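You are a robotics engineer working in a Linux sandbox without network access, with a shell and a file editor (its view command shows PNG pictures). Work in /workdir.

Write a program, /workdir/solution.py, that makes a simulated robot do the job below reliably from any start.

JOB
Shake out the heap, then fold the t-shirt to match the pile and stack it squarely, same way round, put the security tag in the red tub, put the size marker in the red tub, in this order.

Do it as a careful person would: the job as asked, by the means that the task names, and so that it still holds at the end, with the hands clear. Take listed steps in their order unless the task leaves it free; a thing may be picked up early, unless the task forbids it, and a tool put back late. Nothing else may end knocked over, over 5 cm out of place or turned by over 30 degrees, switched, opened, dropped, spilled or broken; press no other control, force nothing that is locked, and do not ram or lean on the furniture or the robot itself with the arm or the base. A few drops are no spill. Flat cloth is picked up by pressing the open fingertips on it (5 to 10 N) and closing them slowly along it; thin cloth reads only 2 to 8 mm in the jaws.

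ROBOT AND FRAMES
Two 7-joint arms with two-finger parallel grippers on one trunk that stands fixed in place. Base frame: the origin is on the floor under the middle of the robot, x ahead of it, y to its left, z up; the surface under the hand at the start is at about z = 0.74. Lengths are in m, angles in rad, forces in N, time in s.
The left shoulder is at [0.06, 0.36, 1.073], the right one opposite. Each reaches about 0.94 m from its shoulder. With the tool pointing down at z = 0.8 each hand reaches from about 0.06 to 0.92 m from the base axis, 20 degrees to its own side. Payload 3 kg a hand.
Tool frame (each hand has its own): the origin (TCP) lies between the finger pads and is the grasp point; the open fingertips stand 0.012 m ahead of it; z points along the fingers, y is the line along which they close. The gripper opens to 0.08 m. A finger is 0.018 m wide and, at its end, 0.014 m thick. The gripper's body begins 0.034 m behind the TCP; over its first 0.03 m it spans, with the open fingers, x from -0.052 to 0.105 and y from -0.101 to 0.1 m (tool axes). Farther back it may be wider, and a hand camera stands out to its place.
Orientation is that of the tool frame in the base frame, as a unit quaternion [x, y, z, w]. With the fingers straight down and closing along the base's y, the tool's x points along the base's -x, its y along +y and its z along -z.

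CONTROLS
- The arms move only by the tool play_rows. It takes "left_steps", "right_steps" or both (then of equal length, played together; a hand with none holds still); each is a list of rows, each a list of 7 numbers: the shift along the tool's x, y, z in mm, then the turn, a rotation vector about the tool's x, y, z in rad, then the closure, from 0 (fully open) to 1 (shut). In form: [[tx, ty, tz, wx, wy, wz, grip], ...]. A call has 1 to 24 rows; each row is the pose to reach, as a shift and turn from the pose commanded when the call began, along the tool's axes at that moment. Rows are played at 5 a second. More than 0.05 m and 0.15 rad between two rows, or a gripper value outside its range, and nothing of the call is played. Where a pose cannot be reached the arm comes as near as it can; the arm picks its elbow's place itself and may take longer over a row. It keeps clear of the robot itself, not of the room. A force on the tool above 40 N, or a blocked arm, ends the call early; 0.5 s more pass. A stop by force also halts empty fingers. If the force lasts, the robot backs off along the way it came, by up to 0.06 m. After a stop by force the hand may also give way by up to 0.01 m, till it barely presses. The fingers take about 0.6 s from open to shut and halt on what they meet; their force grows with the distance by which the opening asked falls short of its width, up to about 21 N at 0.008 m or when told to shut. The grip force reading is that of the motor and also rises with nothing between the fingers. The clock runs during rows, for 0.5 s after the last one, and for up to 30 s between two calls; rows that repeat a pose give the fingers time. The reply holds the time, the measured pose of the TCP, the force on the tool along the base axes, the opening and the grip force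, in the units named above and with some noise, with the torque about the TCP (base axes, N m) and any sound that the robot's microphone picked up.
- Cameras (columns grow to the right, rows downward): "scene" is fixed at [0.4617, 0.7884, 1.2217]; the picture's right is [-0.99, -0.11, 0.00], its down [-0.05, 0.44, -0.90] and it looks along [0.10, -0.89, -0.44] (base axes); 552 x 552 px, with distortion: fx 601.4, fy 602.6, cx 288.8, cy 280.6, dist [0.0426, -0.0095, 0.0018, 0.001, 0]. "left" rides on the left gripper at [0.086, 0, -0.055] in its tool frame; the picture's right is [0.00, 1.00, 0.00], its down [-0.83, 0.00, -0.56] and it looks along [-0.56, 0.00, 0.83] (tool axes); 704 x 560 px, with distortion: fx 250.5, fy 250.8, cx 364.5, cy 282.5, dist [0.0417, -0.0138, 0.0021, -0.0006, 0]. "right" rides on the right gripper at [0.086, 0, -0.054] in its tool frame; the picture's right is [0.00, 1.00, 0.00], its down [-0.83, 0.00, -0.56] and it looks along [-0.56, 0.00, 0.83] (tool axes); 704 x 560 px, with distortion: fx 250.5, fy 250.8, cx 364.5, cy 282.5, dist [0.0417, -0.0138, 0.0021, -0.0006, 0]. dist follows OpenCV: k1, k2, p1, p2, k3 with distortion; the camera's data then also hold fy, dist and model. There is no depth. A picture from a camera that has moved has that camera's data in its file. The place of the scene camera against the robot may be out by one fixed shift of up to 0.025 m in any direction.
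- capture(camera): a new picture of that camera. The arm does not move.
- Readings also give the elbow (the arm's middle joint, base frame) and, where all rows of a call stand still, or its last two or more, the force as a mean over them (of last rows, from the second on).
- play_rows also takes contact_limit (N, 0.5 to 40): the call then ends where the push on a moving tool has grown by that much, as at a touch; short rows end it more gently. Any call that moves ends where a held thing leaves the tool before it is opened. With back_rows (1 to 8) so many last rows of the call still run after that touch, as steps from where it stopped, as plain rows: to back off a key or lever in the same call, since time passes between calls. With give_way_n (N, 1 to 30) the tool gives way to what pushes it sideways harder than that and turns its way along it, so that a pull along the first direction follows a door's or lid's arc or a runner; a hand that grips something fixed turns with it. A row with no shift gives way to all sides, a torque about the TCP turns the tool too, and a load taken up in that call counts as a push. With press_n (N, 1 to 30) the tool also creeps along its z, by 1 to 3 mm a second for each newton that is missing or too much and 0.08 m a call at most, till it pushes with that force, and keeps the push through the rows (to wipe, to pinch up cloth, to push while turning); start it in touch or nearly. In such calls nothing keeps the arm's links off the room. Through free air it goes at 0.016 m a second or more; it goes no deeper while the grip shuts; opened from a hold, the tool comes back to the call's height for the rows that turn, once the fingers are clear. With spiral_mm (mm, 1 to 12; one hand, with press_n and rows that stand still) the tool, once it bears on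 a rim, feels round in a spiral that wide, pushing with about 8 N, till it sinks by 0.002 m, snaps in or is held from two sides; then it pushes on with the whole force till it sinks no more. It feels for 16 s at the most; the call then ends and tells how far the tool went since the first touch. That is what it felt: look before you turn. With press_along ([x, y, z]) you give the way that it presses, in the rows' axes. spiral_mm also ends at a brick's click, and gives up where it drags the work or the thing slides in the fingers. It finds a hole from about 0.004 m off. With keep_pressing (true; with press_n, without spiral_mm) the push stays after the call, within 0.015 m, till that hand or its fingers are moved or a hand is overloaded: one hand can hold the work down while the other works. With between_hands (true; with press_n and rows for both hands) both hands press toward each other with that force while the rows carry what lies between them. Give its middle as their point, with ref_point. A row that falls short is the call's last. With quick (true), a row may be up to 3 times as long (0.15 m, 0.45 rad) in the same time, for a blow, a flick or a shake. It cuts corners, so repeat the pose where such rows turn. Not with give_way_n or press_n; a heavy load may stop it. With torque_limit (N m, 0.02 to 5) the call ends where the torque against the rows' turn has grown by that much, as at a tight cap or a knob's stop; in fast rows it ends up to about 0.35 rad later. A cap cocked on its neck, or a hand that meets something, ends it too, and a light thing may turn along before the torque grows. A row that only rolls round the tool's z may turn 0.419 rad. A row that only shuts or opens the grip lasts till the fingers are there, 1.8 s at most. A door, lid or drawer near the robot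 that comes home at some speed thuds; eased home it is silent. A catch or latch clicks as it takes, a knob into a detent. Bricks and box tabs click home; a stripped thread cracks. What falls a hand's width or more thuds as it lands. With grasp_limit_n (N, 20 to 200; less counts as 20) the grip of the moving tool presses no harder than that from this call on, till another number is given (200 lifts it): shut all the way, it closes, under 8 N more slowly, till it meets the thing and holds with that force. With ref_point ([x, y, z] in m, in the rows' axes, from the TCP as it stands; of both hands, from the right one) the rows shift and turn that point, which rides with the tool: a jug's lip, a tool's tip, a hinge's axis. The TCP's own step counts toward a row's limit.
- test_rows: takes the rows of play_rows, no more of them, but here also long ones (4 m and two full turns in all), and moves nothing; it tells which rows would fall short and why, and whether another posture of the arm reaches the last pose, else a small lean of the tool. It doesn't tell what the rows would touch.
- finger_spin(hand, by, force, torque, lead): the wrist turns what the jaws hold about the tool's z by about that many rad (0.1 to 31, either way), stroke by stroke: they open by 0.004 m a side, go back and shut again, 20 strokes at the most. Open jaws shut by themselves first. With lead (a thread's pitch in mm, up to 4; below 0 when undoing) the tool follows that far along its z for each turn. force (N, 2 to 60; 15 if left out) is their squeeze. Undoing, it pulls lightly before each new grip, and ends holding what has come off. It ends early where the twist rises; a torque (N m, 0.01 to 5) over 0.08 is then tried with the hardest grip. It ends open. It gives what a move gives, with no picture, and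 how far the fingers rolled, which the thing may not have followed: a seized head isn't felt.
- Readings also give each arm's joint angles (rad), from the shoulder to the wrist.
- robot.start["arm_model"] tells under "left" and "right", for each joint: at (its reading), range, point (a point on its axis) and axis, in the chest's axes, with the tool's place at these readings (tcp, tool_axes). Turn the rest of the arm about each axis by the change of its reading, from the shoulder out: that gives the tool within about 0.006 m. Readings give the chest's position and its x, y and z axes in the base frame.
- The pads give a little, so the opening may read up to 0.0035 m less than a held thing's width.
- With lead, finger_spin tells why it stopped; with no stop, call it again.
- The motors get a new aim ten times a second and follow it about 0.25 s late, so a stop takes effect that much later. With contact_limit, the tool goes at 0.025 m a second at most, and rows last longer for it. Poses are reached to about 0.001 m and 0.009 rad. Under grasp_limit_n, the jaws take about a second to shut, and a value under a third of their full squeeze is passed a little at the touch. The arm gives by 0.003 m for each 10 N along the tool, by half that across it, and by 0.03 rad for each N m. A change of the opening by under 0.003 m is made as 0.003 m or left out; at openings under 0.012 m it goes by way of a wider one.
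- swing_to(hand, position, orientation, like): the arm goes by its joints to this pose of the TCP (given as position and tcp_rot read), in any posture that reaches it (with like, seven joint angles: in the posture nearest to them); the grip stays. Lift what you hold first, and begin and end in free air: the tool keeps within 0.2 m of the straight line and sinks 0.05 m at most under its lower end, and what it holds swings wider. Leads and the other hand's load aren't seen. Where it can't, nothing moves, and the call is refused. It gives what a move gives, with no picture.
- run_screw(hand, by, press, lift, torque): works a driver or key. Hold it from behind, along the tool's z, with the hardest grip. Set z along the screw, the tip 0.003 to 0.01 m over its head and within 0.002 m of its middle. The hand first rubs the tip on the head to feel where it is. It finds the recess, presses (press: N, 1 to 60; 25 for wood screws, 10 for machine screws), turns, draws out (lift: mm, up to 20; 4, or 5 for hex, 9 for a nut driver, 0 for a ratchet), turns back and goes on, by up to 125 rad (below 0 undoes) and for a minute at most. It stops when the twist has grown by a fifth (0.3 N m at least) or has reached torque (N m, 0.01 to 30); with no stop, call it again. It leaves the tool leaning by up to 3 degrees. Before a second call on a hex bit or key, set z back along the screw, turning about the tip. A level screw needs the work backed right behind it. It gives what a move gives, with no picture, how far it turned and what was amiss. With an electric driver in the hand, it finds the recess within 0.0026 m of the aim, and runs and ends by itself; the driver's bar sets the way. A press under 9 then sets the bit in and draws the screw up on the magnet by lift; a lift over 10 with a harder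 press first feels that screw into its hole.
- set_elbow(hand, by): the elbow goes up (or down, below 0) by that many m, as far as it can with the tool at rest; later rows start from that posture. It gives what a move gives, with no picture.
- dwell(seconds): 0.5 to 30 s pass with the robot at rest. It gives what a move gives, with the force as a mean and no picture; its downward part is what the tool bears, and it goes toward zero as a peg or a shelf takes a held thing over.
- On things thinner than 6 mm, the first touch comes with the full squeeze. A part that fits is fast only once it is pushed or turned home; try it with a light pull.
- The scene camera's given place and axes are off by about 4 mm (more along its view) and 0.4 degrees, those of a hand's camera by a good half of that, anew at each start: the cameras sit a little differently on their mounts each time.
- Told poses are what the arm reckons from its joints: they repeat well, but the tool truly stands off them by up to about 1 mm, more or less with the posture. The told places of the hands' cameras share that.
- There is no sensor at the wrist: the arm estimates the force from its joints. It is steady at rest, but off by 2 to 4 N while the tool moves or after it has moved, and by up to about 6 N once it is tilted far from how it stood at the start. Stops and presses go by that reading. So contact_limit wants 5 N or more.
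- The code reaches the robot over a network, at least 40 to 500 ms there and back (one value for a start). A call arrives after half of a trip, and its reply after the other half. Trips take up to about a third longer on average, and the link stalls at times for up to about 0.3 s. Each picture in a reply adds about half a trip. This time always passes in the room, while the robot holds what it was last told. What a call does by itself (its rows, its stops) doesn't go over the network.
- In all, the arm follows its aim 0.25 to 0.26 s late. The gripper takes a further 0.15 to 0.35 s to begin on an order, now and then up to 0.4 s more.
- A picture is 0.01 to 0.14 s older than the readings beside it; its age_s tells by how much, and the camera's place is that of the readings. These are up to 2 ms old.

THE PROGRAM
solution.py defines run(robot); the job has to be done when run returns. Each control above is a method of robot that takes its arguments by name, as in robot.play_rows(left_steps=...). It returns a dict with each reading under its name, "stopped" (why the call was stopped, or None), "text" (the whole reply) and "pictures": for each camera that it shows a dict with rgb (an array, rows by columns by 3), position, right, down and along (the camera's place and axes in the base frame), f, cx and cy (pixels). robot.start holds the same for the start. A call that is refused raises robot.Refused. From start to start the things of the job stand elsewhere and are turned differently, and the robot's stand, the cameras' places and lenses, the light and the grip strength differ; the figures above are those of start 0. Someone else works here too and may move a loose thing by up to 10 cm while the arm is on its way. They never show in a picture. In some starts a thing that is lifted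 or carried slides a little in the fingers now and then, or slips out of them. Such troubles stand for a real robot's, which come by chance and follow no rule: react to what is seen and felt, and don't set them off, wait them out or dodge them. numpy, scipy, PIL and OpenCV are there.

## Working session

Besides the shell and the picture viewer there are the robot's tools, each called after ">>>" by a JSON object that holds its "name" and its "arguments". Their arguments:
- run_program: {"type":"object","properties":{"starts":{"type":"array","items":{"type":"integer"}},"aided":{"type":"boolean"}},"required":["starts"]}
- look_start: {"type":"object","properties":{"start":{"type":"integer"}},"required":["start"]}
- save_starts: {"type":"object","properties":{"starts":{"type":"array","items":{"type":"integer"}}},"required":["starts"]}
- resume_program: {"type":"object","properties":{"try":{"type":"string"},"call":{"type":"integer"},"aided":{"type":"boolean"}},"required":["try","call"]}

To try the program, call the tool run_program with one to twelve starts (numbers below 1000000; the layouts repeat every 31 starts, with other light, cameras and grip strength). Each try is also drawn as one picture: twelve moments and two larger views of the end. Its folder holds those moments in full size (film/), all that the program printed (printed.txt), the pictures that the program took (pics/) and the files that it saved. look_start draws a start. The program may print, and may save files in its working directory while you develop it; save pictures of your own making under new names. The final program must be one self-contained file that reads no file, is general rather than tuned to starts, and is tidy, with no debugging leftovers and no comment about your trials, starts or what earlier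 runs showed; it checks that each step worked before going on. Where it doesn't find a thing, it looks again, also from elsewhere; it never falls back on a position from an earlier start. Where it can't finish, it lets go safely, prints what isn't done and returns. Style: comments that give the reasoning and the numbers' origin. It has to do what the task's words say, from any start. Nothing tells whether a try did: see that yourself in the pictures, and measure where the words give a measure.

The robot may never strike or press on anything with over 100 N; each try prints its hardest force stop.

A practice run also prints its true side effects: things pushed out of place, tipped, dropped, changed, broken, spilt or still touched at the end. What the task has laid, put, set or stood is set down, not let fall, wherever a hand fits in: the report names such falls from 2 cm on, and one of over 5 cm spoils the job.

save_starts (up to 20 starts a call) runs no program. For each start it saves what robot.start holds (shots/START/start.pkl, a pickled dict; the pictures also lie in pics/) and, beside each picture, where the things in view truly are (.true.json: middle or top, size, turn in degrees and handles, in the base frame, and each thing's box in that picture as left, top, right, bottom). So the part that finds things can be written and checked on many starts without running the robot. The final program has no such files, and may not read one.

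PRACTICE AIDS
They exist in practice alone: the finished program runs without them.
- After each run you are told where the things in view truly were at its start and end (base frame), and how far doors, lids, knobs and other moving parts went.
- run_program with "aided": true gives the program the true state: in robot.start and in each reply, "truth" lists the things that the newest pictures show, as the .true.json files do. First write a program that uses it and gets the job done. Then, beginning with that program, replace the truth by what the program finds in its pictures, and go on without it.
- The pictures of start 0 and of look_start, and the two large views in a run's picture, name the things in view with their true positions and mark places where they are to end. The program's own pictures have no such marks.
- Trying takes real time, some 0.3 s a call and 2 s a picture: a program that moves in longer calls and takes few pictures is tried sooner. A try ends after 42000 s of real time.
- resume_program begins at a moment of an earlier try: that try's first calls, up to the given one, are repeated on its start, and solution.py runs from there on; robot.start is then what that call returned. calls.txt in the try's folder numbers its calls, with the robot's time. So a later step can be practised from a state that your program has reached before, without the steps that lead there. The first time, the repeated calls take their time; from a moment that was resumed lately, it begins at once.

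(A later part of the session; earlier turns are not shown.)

>>> {"name": "run_program", "arguments": {"starts": [3,7,11,14,26,0,1,5,20,16,9,2], "aided": true}}

```text
start 3: the program ran to its end; ended at 253 s after 127 calls; force stops 0; side effects: none; picture: runs/036_start3/film.png
truly, at the start (base frame, m): blue t-shirt middle [0.669, 0.493, 0.77], its own corners (two of the hem, then the upper outer ends) [[0.598, 0.485, 0.742], [0.653, 0.491, 0.741], [0.705, 0.391, 0.741], [0.609, 0.568, 0.741]], the middle of its top edge [0.756, 0.466, 0.744], 20% lying open; security tag middle [0.533, -0.047, 0.749], turned 75.0 degrees; red tub top [0.65, -0.057, 0.743], turned -85.0 degrees; size marker middle [0.549, -0.12, 0.75], turned -116.0 degrees; folded blue t-shirt middle [0.576, 0.174, 0.771], turned -79.0 degrees; folded blue t-shirt middle [0.587, 0.186, 0.75], turned -82.0 degrees; rim block pack middle [0.545, -0.399, 0.802], turned -85.0 degrees; lint sheet pack middle [0.615, -0.399, 0.807], turned -86.0 degrees; lint sheet pack middle [0.545, -0.482, 0.807], turned -86.0 degrees; red tub middle [0.65, -0.057, 0.762], turned -85.0 degrees; rim block pack middle [0.615, -0.482, 0.802], turned -94.0 degrees; display hook middle [0.735, -0.34, 0.807], turned -90.0 degrees; display hook middle [0.735, -0.4, 0.807], turned -90.0 degrees
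truly, at the end (base frame, m): blue t-shirt middle [0.578, 0.496, 0.755], its own corners (two of the hem, then the upper outer ends) [[0.59, 0.48, 0.772], [0.635, 0.493, 0.768], [0.536, 0.503, 0.76], [0.513, 0.511, 0.754]], the middle of its top edge [0.44, 0.513, 0.743], 34% lying open; security tag middle [0.533, -0.047, 0.749], turned 75.0 degrees; red tub top [0.65, -0.057, 0.743], turned -85.0 degrees; size marker middle [0.549, -0.12, 0.75], turned -116.0 degrees; rim block pack middle [0.545, -0.399, 0.802], turned -85.0 degrees; lint sheet pack middle [0.615, -0.399, 0.807], turned -86.0 degrees; lint sheet pack middle [0.545, -0.482, 0.807], turned -86.0 degrees; rim block pack middle [0.615, -0.482, 0.802], turned -94.0 degrees; folded blue t-shirt middle [0.577, 0.173, 0.771], turned -79.0 degrees; folded blue t-shirt middle [0.588, 0.185, 0.75], turned -82.0 degrees; display hook middle [0.735, -0.34, 0.807], turned -90.0 degrees; display hook middle [0.735, -0.4, 0.807], turned -90.0 degrees; red tub middle [0.65, -0.057, 0.762], turned -85.0 degrees; display hook middle [0.735, -0.46, 0.807], turned -90.0 degrees

start 7: the program ran to its end; ended at 360 s after 165 calls; force stops 0; side effects: none; picture: runs/036_start7/film.png
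truly, at the start (base frame, m): blue t-shirt middle [0.651, 0.318, 0.77], its own corners (two of the hem, then the upper outer ends) [[0.722, 0.326, 0.742], [0.666, 0.319, 0.741], [0.615, 0.419, 0.741], [0.711, 0.242, 0.741]], the middle of its top edge [0.564, 0.344, 0.744], 20% lying open; security tag middle [0.465, -0.202, 0.749], turned -98.0 degrees; red tub top [0.581, -0.146, 0.743], turned -92.0 degrees; size marker middle [0.5, -0.256, 0.75], turned -177.0 degrees; folded blue t-shirt middle [0.571, 0.037, 0.771], turned -82.0 degrees; folded blue t-shirt middle [0.583, 0.047, 0.75], turned -85.0 degrees; red tub middle [0.581, -0.146, 0.762], turned -92.0 degrees; rim block pack middle [0.545, -0.549, 0.802], turned -85.0 degrees; lint sheet pack middle [0.615, -0.549, 0.807], turned -86.0 degrees; display hook middle [0.735, -0.49, 0.807], turned -90.0 degrees; lint sheet pack middle [0.545, -0.632, 0.807], turned -85.0 degrees; display hook middle [0.735, -0.55, 0.807], turned -90.0 degrees; rim block pack middle [0.615, -0.632, 0.802], turned -94.0 degrees; display hook middle [0.735, -0.61, 0.807], turned -90.0 degrees
truly, at the end (base frame, m): blue t-shirt middle [0.584, 0.041, 0.796], its own corners (two of the hem, then the upper outer ends) [[0.708, 0.003, 0.762], [0.638, 0.038, 0.788], [0.619, 0.013, 0.801], [0.586, 0.071, 0.802]], the middle of its top edge [0.662, 0.075, 0.797], 25% lying open; security tag middle [0.577, -0.162, 0.753], turned -7.0 degrees; red tub top [0.581, -0.146, 0.743], turned -92.0 degrees; size marker middle [0.592, -0.13, 0.754], turned 179.0 degrees; red tub middle [0.581, -0.146, 0.762], turned -92.0 degrees; rim block pack middle [0.545, -0.549, 0.802], turned -85.0 degrees; lint sheet pack middle [0.615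, -0.549, 0.807], turned -86.0 degrees; folded blue t-shirt middle [0.571, 0.037, 0.771], turned -82.0 degrees; lint sheet pack middle [0.545, -0.632, 0.807], turned -85.0 degrees

start 11: the program ran to its end; ended at 209 s after 98 calls; force stops 0; side effects: none; picture: runs/036_start11/film.png
truly, at the start (base frame, m): blue t-shirt middle [0.669, 0.393, 0.77], its own corners (two of the hem, then the upper outer ends) [[0.598, 0.385, 0.742], [0.653, 0.391, 0.741], [0.705, 0.291, 0.741], [0.609, 0.468, 0.741]], the middle of its top edge [0.756, 0.366, 0.744], 20% lying open; security tag middle [0.519, -0.183, 0.749], turned 98.0 degrees; red tub top [0.652, -0.127, 0.743], turned -102.0 degrees; size marker middle [0.54, -0.104, 0.75], turned 45.0 degrees; folded blue t-shirt middle [0.579, 0.122, 0.771], turned -82.0 degrees; rim block pack middle [0.545, -0.499, 0.802], turned -85.0 degrees; folded blue t-shirt middle [0.59, 0.132, 0.75], turned -85.0 degrees; lint sheet pack middle [0.615, -0.499, 0.807], turned -86.0 degrees; lint sheet pack middle [0.545, -0.582, 0.807], turned -86.0 degrees; display hook middle [0.735, -0.44, 0.807], turned -90.0 degrees; red tub middle [0.652, -0.127, 0.762], turned -102.0 degrees; rim block pack middle [0.615, -0.582, 0.802], turned -94.0 degrees; display hook middle [0.735, -0.5, 0.807], turned -90.0 degrees; display hook middle [0.735, -0.56, 0.807], turned -90.0 degrees
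truly, at the end (base frame, m): blue t-shirt middle [0.573, 0.476, 0.753], its own corners (two of the hem, then the upper outer ends) [[0.451, 0.512, 0.764], [0.718, 0.488, 0.75], [0.528, 0.515, 0.75], [0.497, 0.463, 0.758]], the middle of its top edge [0.435, 0.511, 0.744], 36% lying open; security tag middle [0.519, -0.183, 0.749], turned 98.0 degrees; red tub top [0.652, -0.127, 0.743], turned -102.0 degrees; size marker middle [0.54, -0.104, 0.75], turned 45.0 degrees; rim block pack middle [0.545, -0.499, 0.802], turned -85.0 degrees; lint sheet pack middle [0.615, -0.499, 0.807], turned -86.0 degrees; red tub middle [0.652, -0.127, 0.762], turned -102.0 degrees; lint sheet pack middle [0.545, -0.582, 0.807], turned -86.0 degrees; folded blue t-shirt middle [0.579, 0.122, 0.771], turned -82.0 degrees; folded blue t-shirt middle [0.59, 0.132, 0.75], turned -85.0 degrees; rim block pack middle [0.615, -0.582, 0.802], turned -94.0 degrees; display hook middle [0.735, -0.44, 0.807], turned -90.0 degrees

start 14: the program ran to its end; ended at 380 s after 176 calls; force stops 0; side effects: none; picture: runs/036_start14/film.png
truly, at the start (base frame, m): blue t-shirt middle [0.669, 0.293, 0.77], its own corners (two of the hem, then the upper outer ends) [[0.598, 0.285, 0.742], [0.653, 0.291, 0.741], [0.705, 0.191, 0.741], [0.609, 0.368, 0.741]], the middle of its top edge [0.755, 0.266, 0.744], 20% lying open; security tag middle [0.482, -0.199, 0.749], turned 93.0 degrees; red tub top [0.655, -0.247, 0.743], turned -81.0 degrees; size marker middle [0.552, -0.274, 0.75], turned 7.0 degrees; rim block pack middle [0.545, -0.599, 0.802], turned -85.0 degrees; lint sheet pack middle [0.615, -0.599, 0.807], turned -86.0 degrees; folded blue t-shirt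 middle [0.582, -0.05, 0.771], turned -85.0 degrees; folded blue t-shirt middle [0.594, -0.042, 0.75], turned -87.0 degrees; red tub middle [0.655, -0.247, 0.762], turned -81.0 degrees; display hook middle [0.735, -0.54, 0.807], turned -90.0 degrees; lint sheet pack middle [0.545, -0.682, 0.807], turned -85.0 degrees; rim block pack middle [0.615, -0.682, 0.802], turned -94.0 degrees; display hook middle [0.735, -0.6, 0.807], turned -90.0 degrees; display hook middle [0.735, -0.66, 0.807], turned -90.0 degrees; clothes basket middle [0.885, -0.124, 0.765], turned -83.0 degrees
truly, at the end (base frame, m): blue t-shirt middle [0.545, -0.015, 0.789], its own corners (two of the hem, then the upper outer ends) [[0.525, 0.049, 0.777], [0.476, 0.042, 0.786], [0.605, -0.031, 0.805], [0.593, 0.002, 0.783]], the middle of its top edge [0.682, -0.025, 0.795], 30% lying open; security tag middle [0.648, -0.247, 0.753], turned 99.0 degrees; red tub top [0.655, -0.247, 0.743], turned -81.0 degrees; size marker middle [0.687, -0.243, 0.754], turned -171.0 degrees; red tub middle [0.655, -0.247, 0.762], turned -81.0 degrees; folded blue t-shirt middle [0.582, -0.05, 0.771], turned -85.0 degrees; folded blue t-shirt middle [0.594, -0.042, 0.75], turned -87.0 degrees; rim block pack middle [0.545, -0.599, 0.802], turned -85.0 degrees; lint sheet pack middle [0.615, -0.599, 0.807], turned -86.0 degrees

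start 26: the program ran to its end; ended at 316 s after 161 calls; force stops 0; side effects: none; picture: runs/036_start26/film.png
truly, at the start (base frame, m): blue t-shirt middle [0.668, 0.393, 0.77], its own corners (two of the hem, then the upper outer ends) [[0.598, 0.385, 0.742], [0.653, 0.391, 0.741], [0.705, 0.291, 0.741], [0.609, 0.468, 0.741]], the middle of its top edge [0.755, 0.366, 0.744], 20% lying open; security tag middle [0.52, -0.115, 0.749], turned 163.0 degrees; red tub top [0.647, -0.145, 0.743], turned -93.0 degrees; size marker middle [0.513, -0.182, 0.75], turned -146.0 degrees; folded blue t-shirt middle [0.58, 0.041, 0.771], turned -89.0 degrees; folded blue t-shirt middle [0.59, 0.045, 0.75], turned -91.0 degrees; rim block pack middle [0.545, -0.499, 0.802], turned -85.0 degrees; lint sheet pack middle [0.615, -0.499, 0.807], turned -86.0 degrees; red tub middle [0.647, -0.145, 0.762], turned -93.0 degrees; lint sheet pack middle [0.545, -0.582, 0.807], turned -85.0 degrees; display hook middle [0.735, -0.44, 0.807], turned -90.0 degrees; clothes basket middle [0.876, 0.006, 0.765], turned -97.0 degrees; rim block pack middle [0.615, -0.582, 0.802], turned -94.0 degrees; display hook middle [0.735, -0.5, 0.807], turned -90.0 degrees
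truly, at the end (base frame, m): blue t-shirt middle [0.547, 0.078, 0.787], its own corners (two of the hem, then the upper outer ends) [[0.447, 0.142, 0.763], [0.496, 0.158, 0.761], [0.591, 0.046, 0.789], [0.611, 0.052, 0.782]], the middle of its top edge [0.695, 0.043, 0.783], 35% lying open; security tag middle [0.648, -0.165, 0.753], turned 176.0 degrees; red tub top [0.647, -0.145, 0.743], turned -93.0 degrees; size marker middle [0.633, -0.128, 0.754], turned -95.0 degrees; rim block pack middle [0.545, -0.499, 0.802], turned -85.0 degrees; lint sheet pack middle [0.615, -0.499, 0.807], turned -86.0 degrees; red tub middle [0.647, -0.145, 0.762], turned -93.0 degrees; lint sheet pack middle [0.545, -0.582, 0.807], turned -85.0 degrees; rim block pack middle [0.615, -0.582, 0.802], turned -94.0 degrees; display hook middle [0.735, -0.44, 0.807], turned -90.0 degrees; folded blue t-shirt middle [0.58, 0.041, 0.771], turned -89.0 degrees

start 0: the program ran to its end; ended at 382 s after 163 calls; force stops 0; side effects: none; picture: runs/036_start0/film.png
truly, at the start (base frame, m): blue t-shirt middle [0.651, 0.368, 0.77], its own corners (two of the hem, then the upper outer ends) [[0.722, 0.376, 0.742], [0.666, 0.369, 0.741], [0.615, 0.469, 0.741], [0.711, 0.292, 0.741]], the middle of its top edge [0.564, 0.394, 0.744], 20% lying open; security tag middle [0.487, -0.124, 0.749], turned 162.0 degrees; red tub top [0.598, -0.119, 0.743], turned -91.0 degrees; size marker middle [0.468, -0.172, 0.75], turned -82.0 degrees; lint sheet pack middle [0.615, -0.499, 0.807], turned -86.0 degrees; rim block pack middle [0.545, -0.499, 0.802], turned -85.0 degrees; display hook middle [0.735, -0.44, 0.807], turned -90.0 degrees; lint sheet pack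 middle [0.545, -0.582, 0.807], turned -85.0 degrees; display hook middle [0.735, -0.5, 0.807], turned -90.0 degrees; rim block pack middle [0.615, -0.582, 0.802], turned -94.0 degrees; display hook middle [0.735, -0.56, 0.807], turned -90.0 degrees; red tub middle [0.598, -0.119, 0.762], turned -91.0 degrees; folded blue t-shirt middle [0.577, 0.088, 0.771], turned -82.0 degrees; folded blue t-shirt middle [0.589, 0.098, 0.75], turned -84.0 degrees
truly, at the end (base frame, m): blue t-shirt middle [0.597, 0.093, 0.798], its own corners (two of the hem, then the upper outer ends) [[0.686, 0.078, 0.808], [0.701, 0.121, 0.818], [0.599, 0.034, 0.803], [0.591, 0.123, 0.797]], the middle of its top edge [0.667, 0.116, 0.818], 24% lying open; security tag middle [0.586, -0.117, 0.753], turned 90.0 degrees; red tub top [0.598, -0.119, 0.743], turned -91.0 degrees; size marker middle [0.623, -0.121, 0.754], turned -1.0 degrees; rim block pack middle [0.545, -0.499, 0.802], turned -85.0 degrees; red tub middle [0.598, -0.119, 0.762], turned -91.0 degrees; lint sheet pack middle [0.615, -0.499, 0.807], turned -86.0 degrees; lint sheet pack middle [0.545, -0.582, 0.807], turned -85.0 degrees; rim block pack middle [0.615, -0.582, 0.802], turned -94.0 degrees; display hook middle [0.735, -0.44, 0.807], turned -90.0 degrees

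start 1: the program ran to its end; ended at 199 s after 87 calls; force stops 0; side effects: tee is still touched; picture: runs/036_start1/film.png
truly, at the start (base frame, m): blue t-shirt middle [0.668, 0.393, 0.77], its own corners (two of the hem, then the upper outer ends) [[0.598, 0.385, 0.742], [0.653, 0.391, 0.741], [0.705, 0.291, 0.741], [0.609, 0.468, 0.741]], the middle of its top edge [0.755, 0.366, 0.744], 20% lying open; security tag middle [0.482, -0.1, 0.749], turned -159.0 degrees; red tub top [0.653, -0.163, 0.743], turned -90.0 degrees; size marker middle [0.545, -0.14, 0.75], turned 71.0 degrees; folded blue t-shirt middle [0.571, 0.076, 0.771], turned -96.0 degrees; folded blue t-shirt middle [0.581, 0.074, 0.75], turned -98.0 degrees; rim block pack middle [0.545, -0.499, 0.802], turned -85.0 degrees; lint sheet pack middle [0.615, -0.499, 0.807], turned -86.0 degrees; red tub middle [0.653, -0.163, 0.762], turned -90.0 degrees; lint sheet pack middle [0.545, -0.582, 0.807], turned -85.0 degrees; display hook middle [0.735, -0.44, 0.807], turned -90.0 degrees; rim block pack middle [0.615, -0.582, 0.802], turned -94.0 degrees; display hook middle [0.735, -0.5, 0.807], turned -90.0 degrees
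truly, at the end (base frame, m): blue t-shirt middle [0.675, 0.44, 0.75], its own corners (two of the hem, then the upper outer ends) [[0.861, 0.429, 0.764], [0.829, 0.337, 0.753], [0.595, 0.504, 0.753], [0.548, 0.483, 0.755]], the middle of its top edge [0.51, 0.544, 0.743], 48% lying open; security tag middle [0.482, -0.1, 0.749], turned -159.0 degrees; red tub top [0.653, -0.163, 0.743], turned -90.0 degrees; size marker middle [0.545, -0.14, 0.75], turned 71.0 degrees; rim block pack middle [0.545, -0.499, 0.802], turned -85.0 degrees; lint sheet pack middle [0.615, -0.499, 0.807], turned -86.0 degrees; red tub middle [0.653, -0.163, 0.762], turned -90.0 degrees; lint sheet pack middle [0.545, -0.582, 0.807], turned -85.0 degrees; clothes basket middle [0.867, -0.017, 0.765], turned -94.0 degrees; rim block pack middle [0.615, -0.582, 0.802], turned -94.0 degrees; display hook middle [0.735, -0.44, 0.807], turned -90.0 degrees; folded blue t-shirt middle [0.581, 0.074, 0.75], turned -98.0 degrees

start 5: the program ran to its end; ended at 231 s after 108 calls; force stops 0; side effects: none; picture: runs/036_start5/film.png
truly, at the start (base frame, m): blue t-shirt middle [0.669, 0.393, 0.77], its own corners (two of the hem, then the upper outer ends) [[0.598, 0.385, 0.742], [0.653, 0.391, 0.741], [0.705, 0.291, 0.741], [0.609, 0.468, 0.741]], the middle of its top edge [0.756, 0.366, 0.744], 20% lying open; security tag middle [0.492, -0.201, 0.749], turned 15.0 degrees; red tub top [0.634, -0.145, 0.743], turned -100.0 degrees; size marker middle [0.466, -0.094, 0.75], turned 159.0 degrees; folded blue t-shirt middle [0.583, 0.071, 0.771], turned -95.0 degrees; folded blue t-shirt middle [0.593, 0.069, 0.75], turned -97.0 degrees; rim block pack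 middle [0.545, -0.499, 0.802], turned -85.0 degrees; red tub middle [0.634, -0.145, 0.762], turned -100.0 degrees; lint sheet pack middle [0.615, -0.499, 0.807], turned -86.0 degrees; display hook middle [0.735, -0.44, 0.807], turned -90.0 degrees; lint sheet pack middle [0.545, -0.582, 0.807], turned -86.0 degrees; rim block pack middle [0.615, -0.582, 0.802], turned -94.0 degrees; display hook middle [0.735, -0.5, 0.807], turned -90.0 degrees; clothes basket middle [0.877, -0.038, 0.765], turned -86.0 degrees; display hook middle [0.735, -0.56, 0.807], turned -90.0 degrees
truly, at the end (base frame, m): blue t-shirt middle [0.624, 0.464, 0.749], its own corners (two of the hem, then the upper outer ends) [[0.806, 0.374, 0.753], [0.85, 0.455, 0.76], [0.519, 0.48, 0.775], [0.526, 0.487, 0.747]], the middle of its top edge [0.44, 0.499, 0.742], 55% lying open; security tag middle [0.492, -0.201, 0.749], turned 15.0 degrees; red tub top [0.634, -0.145, 0.743], turned -100.0 degrees; size marker middle [0.466, -0.094, 0.75], turned 159.0 degrees; rim block pack middle [0.545, -0.499, 0.802], turned -85.0 degrees; red tub middle [0.634, -0.145, 0.762], turned -100.0 degrees; lint sheet pack middle [0.615, -0.499, 0.807], turned -86.0 degrees; lint sheet pack middle [0.545, -0.582, 0.807], turned -86.0 degrees; folded blue t-shirt middle [0.593, 0.069, 0.75], turned -97.0 degrees; rim block pack middle [0.615, -0.582, 0.802], turned -94.0 degrees; display hook middle [0.735, -0.44, 0.807], turned -90.0 degrees; folded blue t-shirt middle [0.583, 0.071, 0.771], turned -95.0 degrees

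start 20: the program ran to its end; ended at 222 s after 101 calls; force stops 0; side effects: none; picture: runs/036_start20/film.png
truly, at the start (base frame, m): blue t-shirt middle [0.651, 0.417, 0.77], its own corners (two of the hem, then the upper outer ends) [[0.722, 0.425, 0.742], [0.667, 0.419, 0.741], [0.615, 0.519, 0.741], [0.711, 0.342, 0.741]], the middle of its top edge [0.564, 0.444, 0.744], 20% lying open; security tag middle [0.513, -0.127, 0.749], turned 34.0 degrees; red tub top [0.654, -0.072, 0.743], turned -91.0 degrees; size marker middle [0.476, -0.061, 0.75], turned 10.0 degrees; folded blue t-shirt middle [0.587, 0.129, 0.771], turned -86.0 degrees; folded blue t-shirt middle [0.599, 0.136, 0.75], turned -89.0 degrees; rim block pack middle [0.545, -0.449, 0.802], turned -85.0 degrees; lint sheet pack middle [0.615, -0.449, 0.807], turned -86.0 degrees; display hook middle [0.735, -0.39, 0.807], turned -90.0 degrees; lint sheet pack middle [0.545, -0.532, 0.807], turned -86.0 degrees; display hook middle [0.735, -0.45, 0.807], turned -90.0 degrees; rim block pack middle [0.615, -0.532, 0.802], turned -94.0 degrees; red tub middle [0.654, -0.072, 0.762], turned -91.0 degrees; display hook middle [0.735, -0.51, 0.807], turned -90.0 degrees
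truly, at the end (base frame, m): blue t-shirt middle [0.627, 0.476, 0.747], its own corners (two of the hem, then the upper outer ends) [[0.806, 0.34, 0.75], [0.848, 0.438, 0.753], [0.517, 0.471, 0.763], [0.534, 0.56, 0.753]], the middle of its top edge [0.443, 0.534, 0.742], 55% lying open; security tag middle [0.513, -0.127, 0.749], turned 34.0 degrees; red tub top [0.654, -0.072, 0.743], turned -91.0 degrees; size marker middle [0.476, -0.061, 0.75], turned 10.0 degrees; rim block pack middle [0.545, -0.449, 0.802], turned -85.0 degrees; lint sheet pack middle [0.615, -0.449, 0.807], turned -86.0 degrees; folded blue t-shirt middle [0.599, 0.136, 0.75], turned -89.0 degrees; folded blue t-shirt middle [0.587, 0.129, 0.771], turned -86.0 degrees; lint sheet pack middle [0.545, -0.532, 0.807], turned -86.0 degrees; clothes basket middle [0.879, 0.043, 0.765], turned -91.0 degrees; rim block pack middle [0.615, -0.532, 0.802], turned -94.0 degrees; red tub middle [0.654, -0.072, 0.762], turned -91.0 degrees; display hook middle [0.735, -0.39, 0.807], turned -90.0 degrees; display hook middle [0.735, -0.45, 0.807], turned -90.0 degrees

start 16: the program ran to its end; ended at 210 s after 97 calls; force stops 0; side effects: tee is still touched; picture: runs/036_start16/film.png
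truly, at the start (base frame, m): blue t-shirt middle [0.651, 0.468, 0.77], its own corners (two of the hem, then the upper outer ends) [[0.722, 0.476, 0.742], [0.666, 0.469, 0.741], [0.615, 0.569, 0.741], [0.711, 0.392, 0.741]], the middle of its top edge [0.564, 0.494, 0.744], 20% lying open; security tag middle [0.464, -0.008, 0.749], turned 67.0 degrees; red tub top [0.634, -0.034, 0.743], turned -94.0 degrees; size marker middle [0.484, -0.105, 0.75], turned 106.0 degrees; rim block pack middle [0.545, -0.399, 0.802], turned -85.0 degrees; lint sheet pack middle [0.615, -0.399, 0.807], turned -86.0 degrees; red tub middle [0.634, -0.034, 0.762], turned -94.0 degrees; folded blue t-shirt middle [0.571, 0.157, 0.771], turned -93.0 degrees; display hook middle [0.735, -0.34, 0.807], turned -90.0 degrees; folded blue t-shirt middle [0.581, 0.157, 0.75], turned -96.0 degrees; lint sheet pack middle [0.545, -0.482, 0.807], turned -85.0 degrees; display hook middle [0.735, -0.4, 0.807], turned -90.0 degrees; rim block pack middle [0.615, -0.482, 0.802], turned -94.0 degrees; display hook middle [0.735, -0.46, 0.807], turned -90.0 degrees
truly, at the end (base frame, m): blue t-shirt middle [0.678, 0.471, 0.75], its own corners (two of the hem, then the upper outer ends) [[0.821, 0.358, 0.765], [0.856, 0.482, 0.774], [0.528, 0.484, 0.763], [0.589, 0.505, 0.758]], the middle of its top edge [0.496, 0.508, 0.742], 46% lying open; security tag middle [0.464, -0.008, 0.749], turned 67.0 degrees; red tub top [0.634, -0.034, 0.743], turned -94.0 degrees; size marker middle [0.484, -0.105, 0.75], turned 106.0 degrees; rim block pack middle [0.545, -0.399, 0.802], turned -85.0 degrees; lint sheet pack middle [0.615, -0.399, 0.807], turned -86.0 degrees; lint sheet pack middle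 [0.545, -0.482, 0.807], turned -85.0 degrees; rim block pack middle [0.615, -0.482, 0.802], turned -94.0 degrees; display hook middle [0.735, -0.34, 0.807], turned -90.0 degrees; display hook middle [0.735, -0.4, 0.807], turned -90.0 degrees; clothes basket middle [0.877, 0.058, 0.765], turned -82.0 degrees; red tub middle [0.634, -0.034, 0.762], turned -94.0 degrees; display hook middle [0.735, -0.46, 0.807], turned -90.0 degrees; folded blue t-shirt middle [0.581, 0.157, 0.75], turned -96.0 degrees

start 9: the program ran to its end; ended at 121 s after 50 calls; force stops 0; side effects: none; picture: runs/036_start9/film.png
truly, at the start (base frame, m): blue t-shirt middle [0.669, 0.493, 0.77], its own corners (two of the hem, then the upper outer ends) [[0.598, 0.485, 0.742], [0.653, 0.491, 0.741], [0.705, 0.391, 0.741], [0.609, 0.568, 0.741]], the middle of its top edge [0.756, 0.466, 0.744], 20% lying open; security tag middle [0.509, -0.034, 0.749], turned 153.0 degrees; red tub top [0.636, -0.013, 0.743], turned -88.0 degrees; size marker middle [0.552, -0.113, 0.75], turned -162.0 degrees; lint sheet pack middle [0.615, -0.399, 0.807], turned -86.0 degrees; folded blue t-shirt middle [0.578, 0.186, 0.771], turned -84.0 degrees; rim block pack middle [0.545, -0.399, 0.802], turned -85.0 degrees; display hook middle [0.735, -0.34, 0.807], turned -90.0 degrees; display hook middle [0.735, -0.4, 0.807], turned -90.0 degrees; folded blue t-shirt middle [0.59, 0.195, 0.75], turned -87.0 degrees; rim block pack middle [0.615, -0.482, 0.802], turned -94.0 degrees; lint sheet pack middle [0.545, -0.482, 0.807], turned -86.0 degrees; display hook middle [0.735, -0.46, 0.807], turned -90.0 degrees; red tub middle [0.636, -0.013, 0.762], turned -88.0 degrees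; clothes basket middle [0.877, 0.115, 0.765], turned -91.0 degrees
truly, at the end (base frame, m): blue t-shirt middle [0.567, 0.47, 0.759], its own corners (two of the hem, then the upper outer ends) [[0.642, 0.644, 0.742], [0.588, 0.662, 0.753], [0.524, 0.434, 0.741], [0.543, 0.434, 0.741]], the middle of its top edge [0.53, 0.294, 0.744], 30% lying open; security tag middle [0.509, -0.034, 0.749], turned 153.0 degrees; red tub top [0.636, -0.013, 0.743], turned -88.0 degrees; size marker middle [0.552, -0.113, 0.75], turned -162.0 degrees; folded blue t-shirt middle [0.578, 0.186, 0.771], turned -84.0 degrees; folded blue t-shirt middle [0.59, 0.195, 0.75], turned -87.0 degrees; red tub middle [0.636, -0.013, 0.762], turned -88.0 degrees

start 2: the program ran to its end; ended at 323 s after 165 calls; force stops 0; side effects: none; picture: runs/036_start2/film.png
truly, at the start (base frame, m): blue t-shirt middle [0.651, 0.317, 0.77], its own corners (two of the hem, then the upper outer ends) [[0.722, 0.325, 0.742], [0.667, 0.319, 0.741], [0.615, 0.419, 0.741], [0.711, 0.242, 0.741]], the middle of its top edge [0.564, 0.344, 0.744], 20% lying open; security tag middle [0.466, -0.219, 0.751], turned -52.0 degrees; red tub top [0.627, -0.203, 0.743], turned -103.0 degrees; size marker middle [0.475, -0.136, 0.75], turned -128.0 degrees; folded blue t-shirt middle [0.576, 0.022, 0.771], turned -88.0 degrees; folded blue t-shirt middle [0.586, 0.027, 0.75], turned -90.0 degrees; rim block pack middle [0.545, -0.549, 0.802], turned -85.0 degrees; lint sheet pack middle [0.615, -0.549, 0.807], turned -86.0 degrees; red tub middle [0.627, -0.203, 0.762], turned -103.0 degrees; lint sheet pack middle [0.545, -0.632, 0.807], turned -86.0 degrees; display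 hook middle [0.735, -0.49, 0.807], turned -90.0 degrees; rim block pack middle [0.615, -0.632, 0.802], turned -94.0 degrees; display hook middle [0.735, -0.55, 0.807], turned -90.0 degrees; clothes basket middle [0.87, -0.071, 0.765], turned -86.0 degrees
truly, at the end (base frame, m): blue t-shirt middle [0.586, 0.014, 0.803], its own corners (two of the hem, then the upper outer ends) [[0.586, 0.003, 0.785], [0.606, 0.031, 0.79], [0.611, -0.028, 0.791], [0.603, 0.07, 0.804]], the middle of its top edge [0.675, 0.032, 0.799], 23% lying open; security tag middle [0.611, -0.202, 0.755], turned -12.0 degrees; red tub top [0.627, -0.203, 0.743], turned -103.0 degrees; size marker middle [0.675, -0.211, 0.754], turned 141.0 degrees; red tub middle [0.627, -0.203, 0.762], turned -103.0 degrees; rim block pack middle [0.545, -0.549, 0.802], turned -85.0 degrees; lint sheet pack middle [0.615, -0.549, 0.807], turned -86.0 degrees; folded blue t-shirt middle [0.576, 0.022, 0.771], turned -88.0 degrees; lint sheet pack middle [0.545, -0.632, 0.807], turned -86.0 degrees; folded blue t-shirt middle [0.586, 0.027, 0.75], turned -90.0 degrees
```

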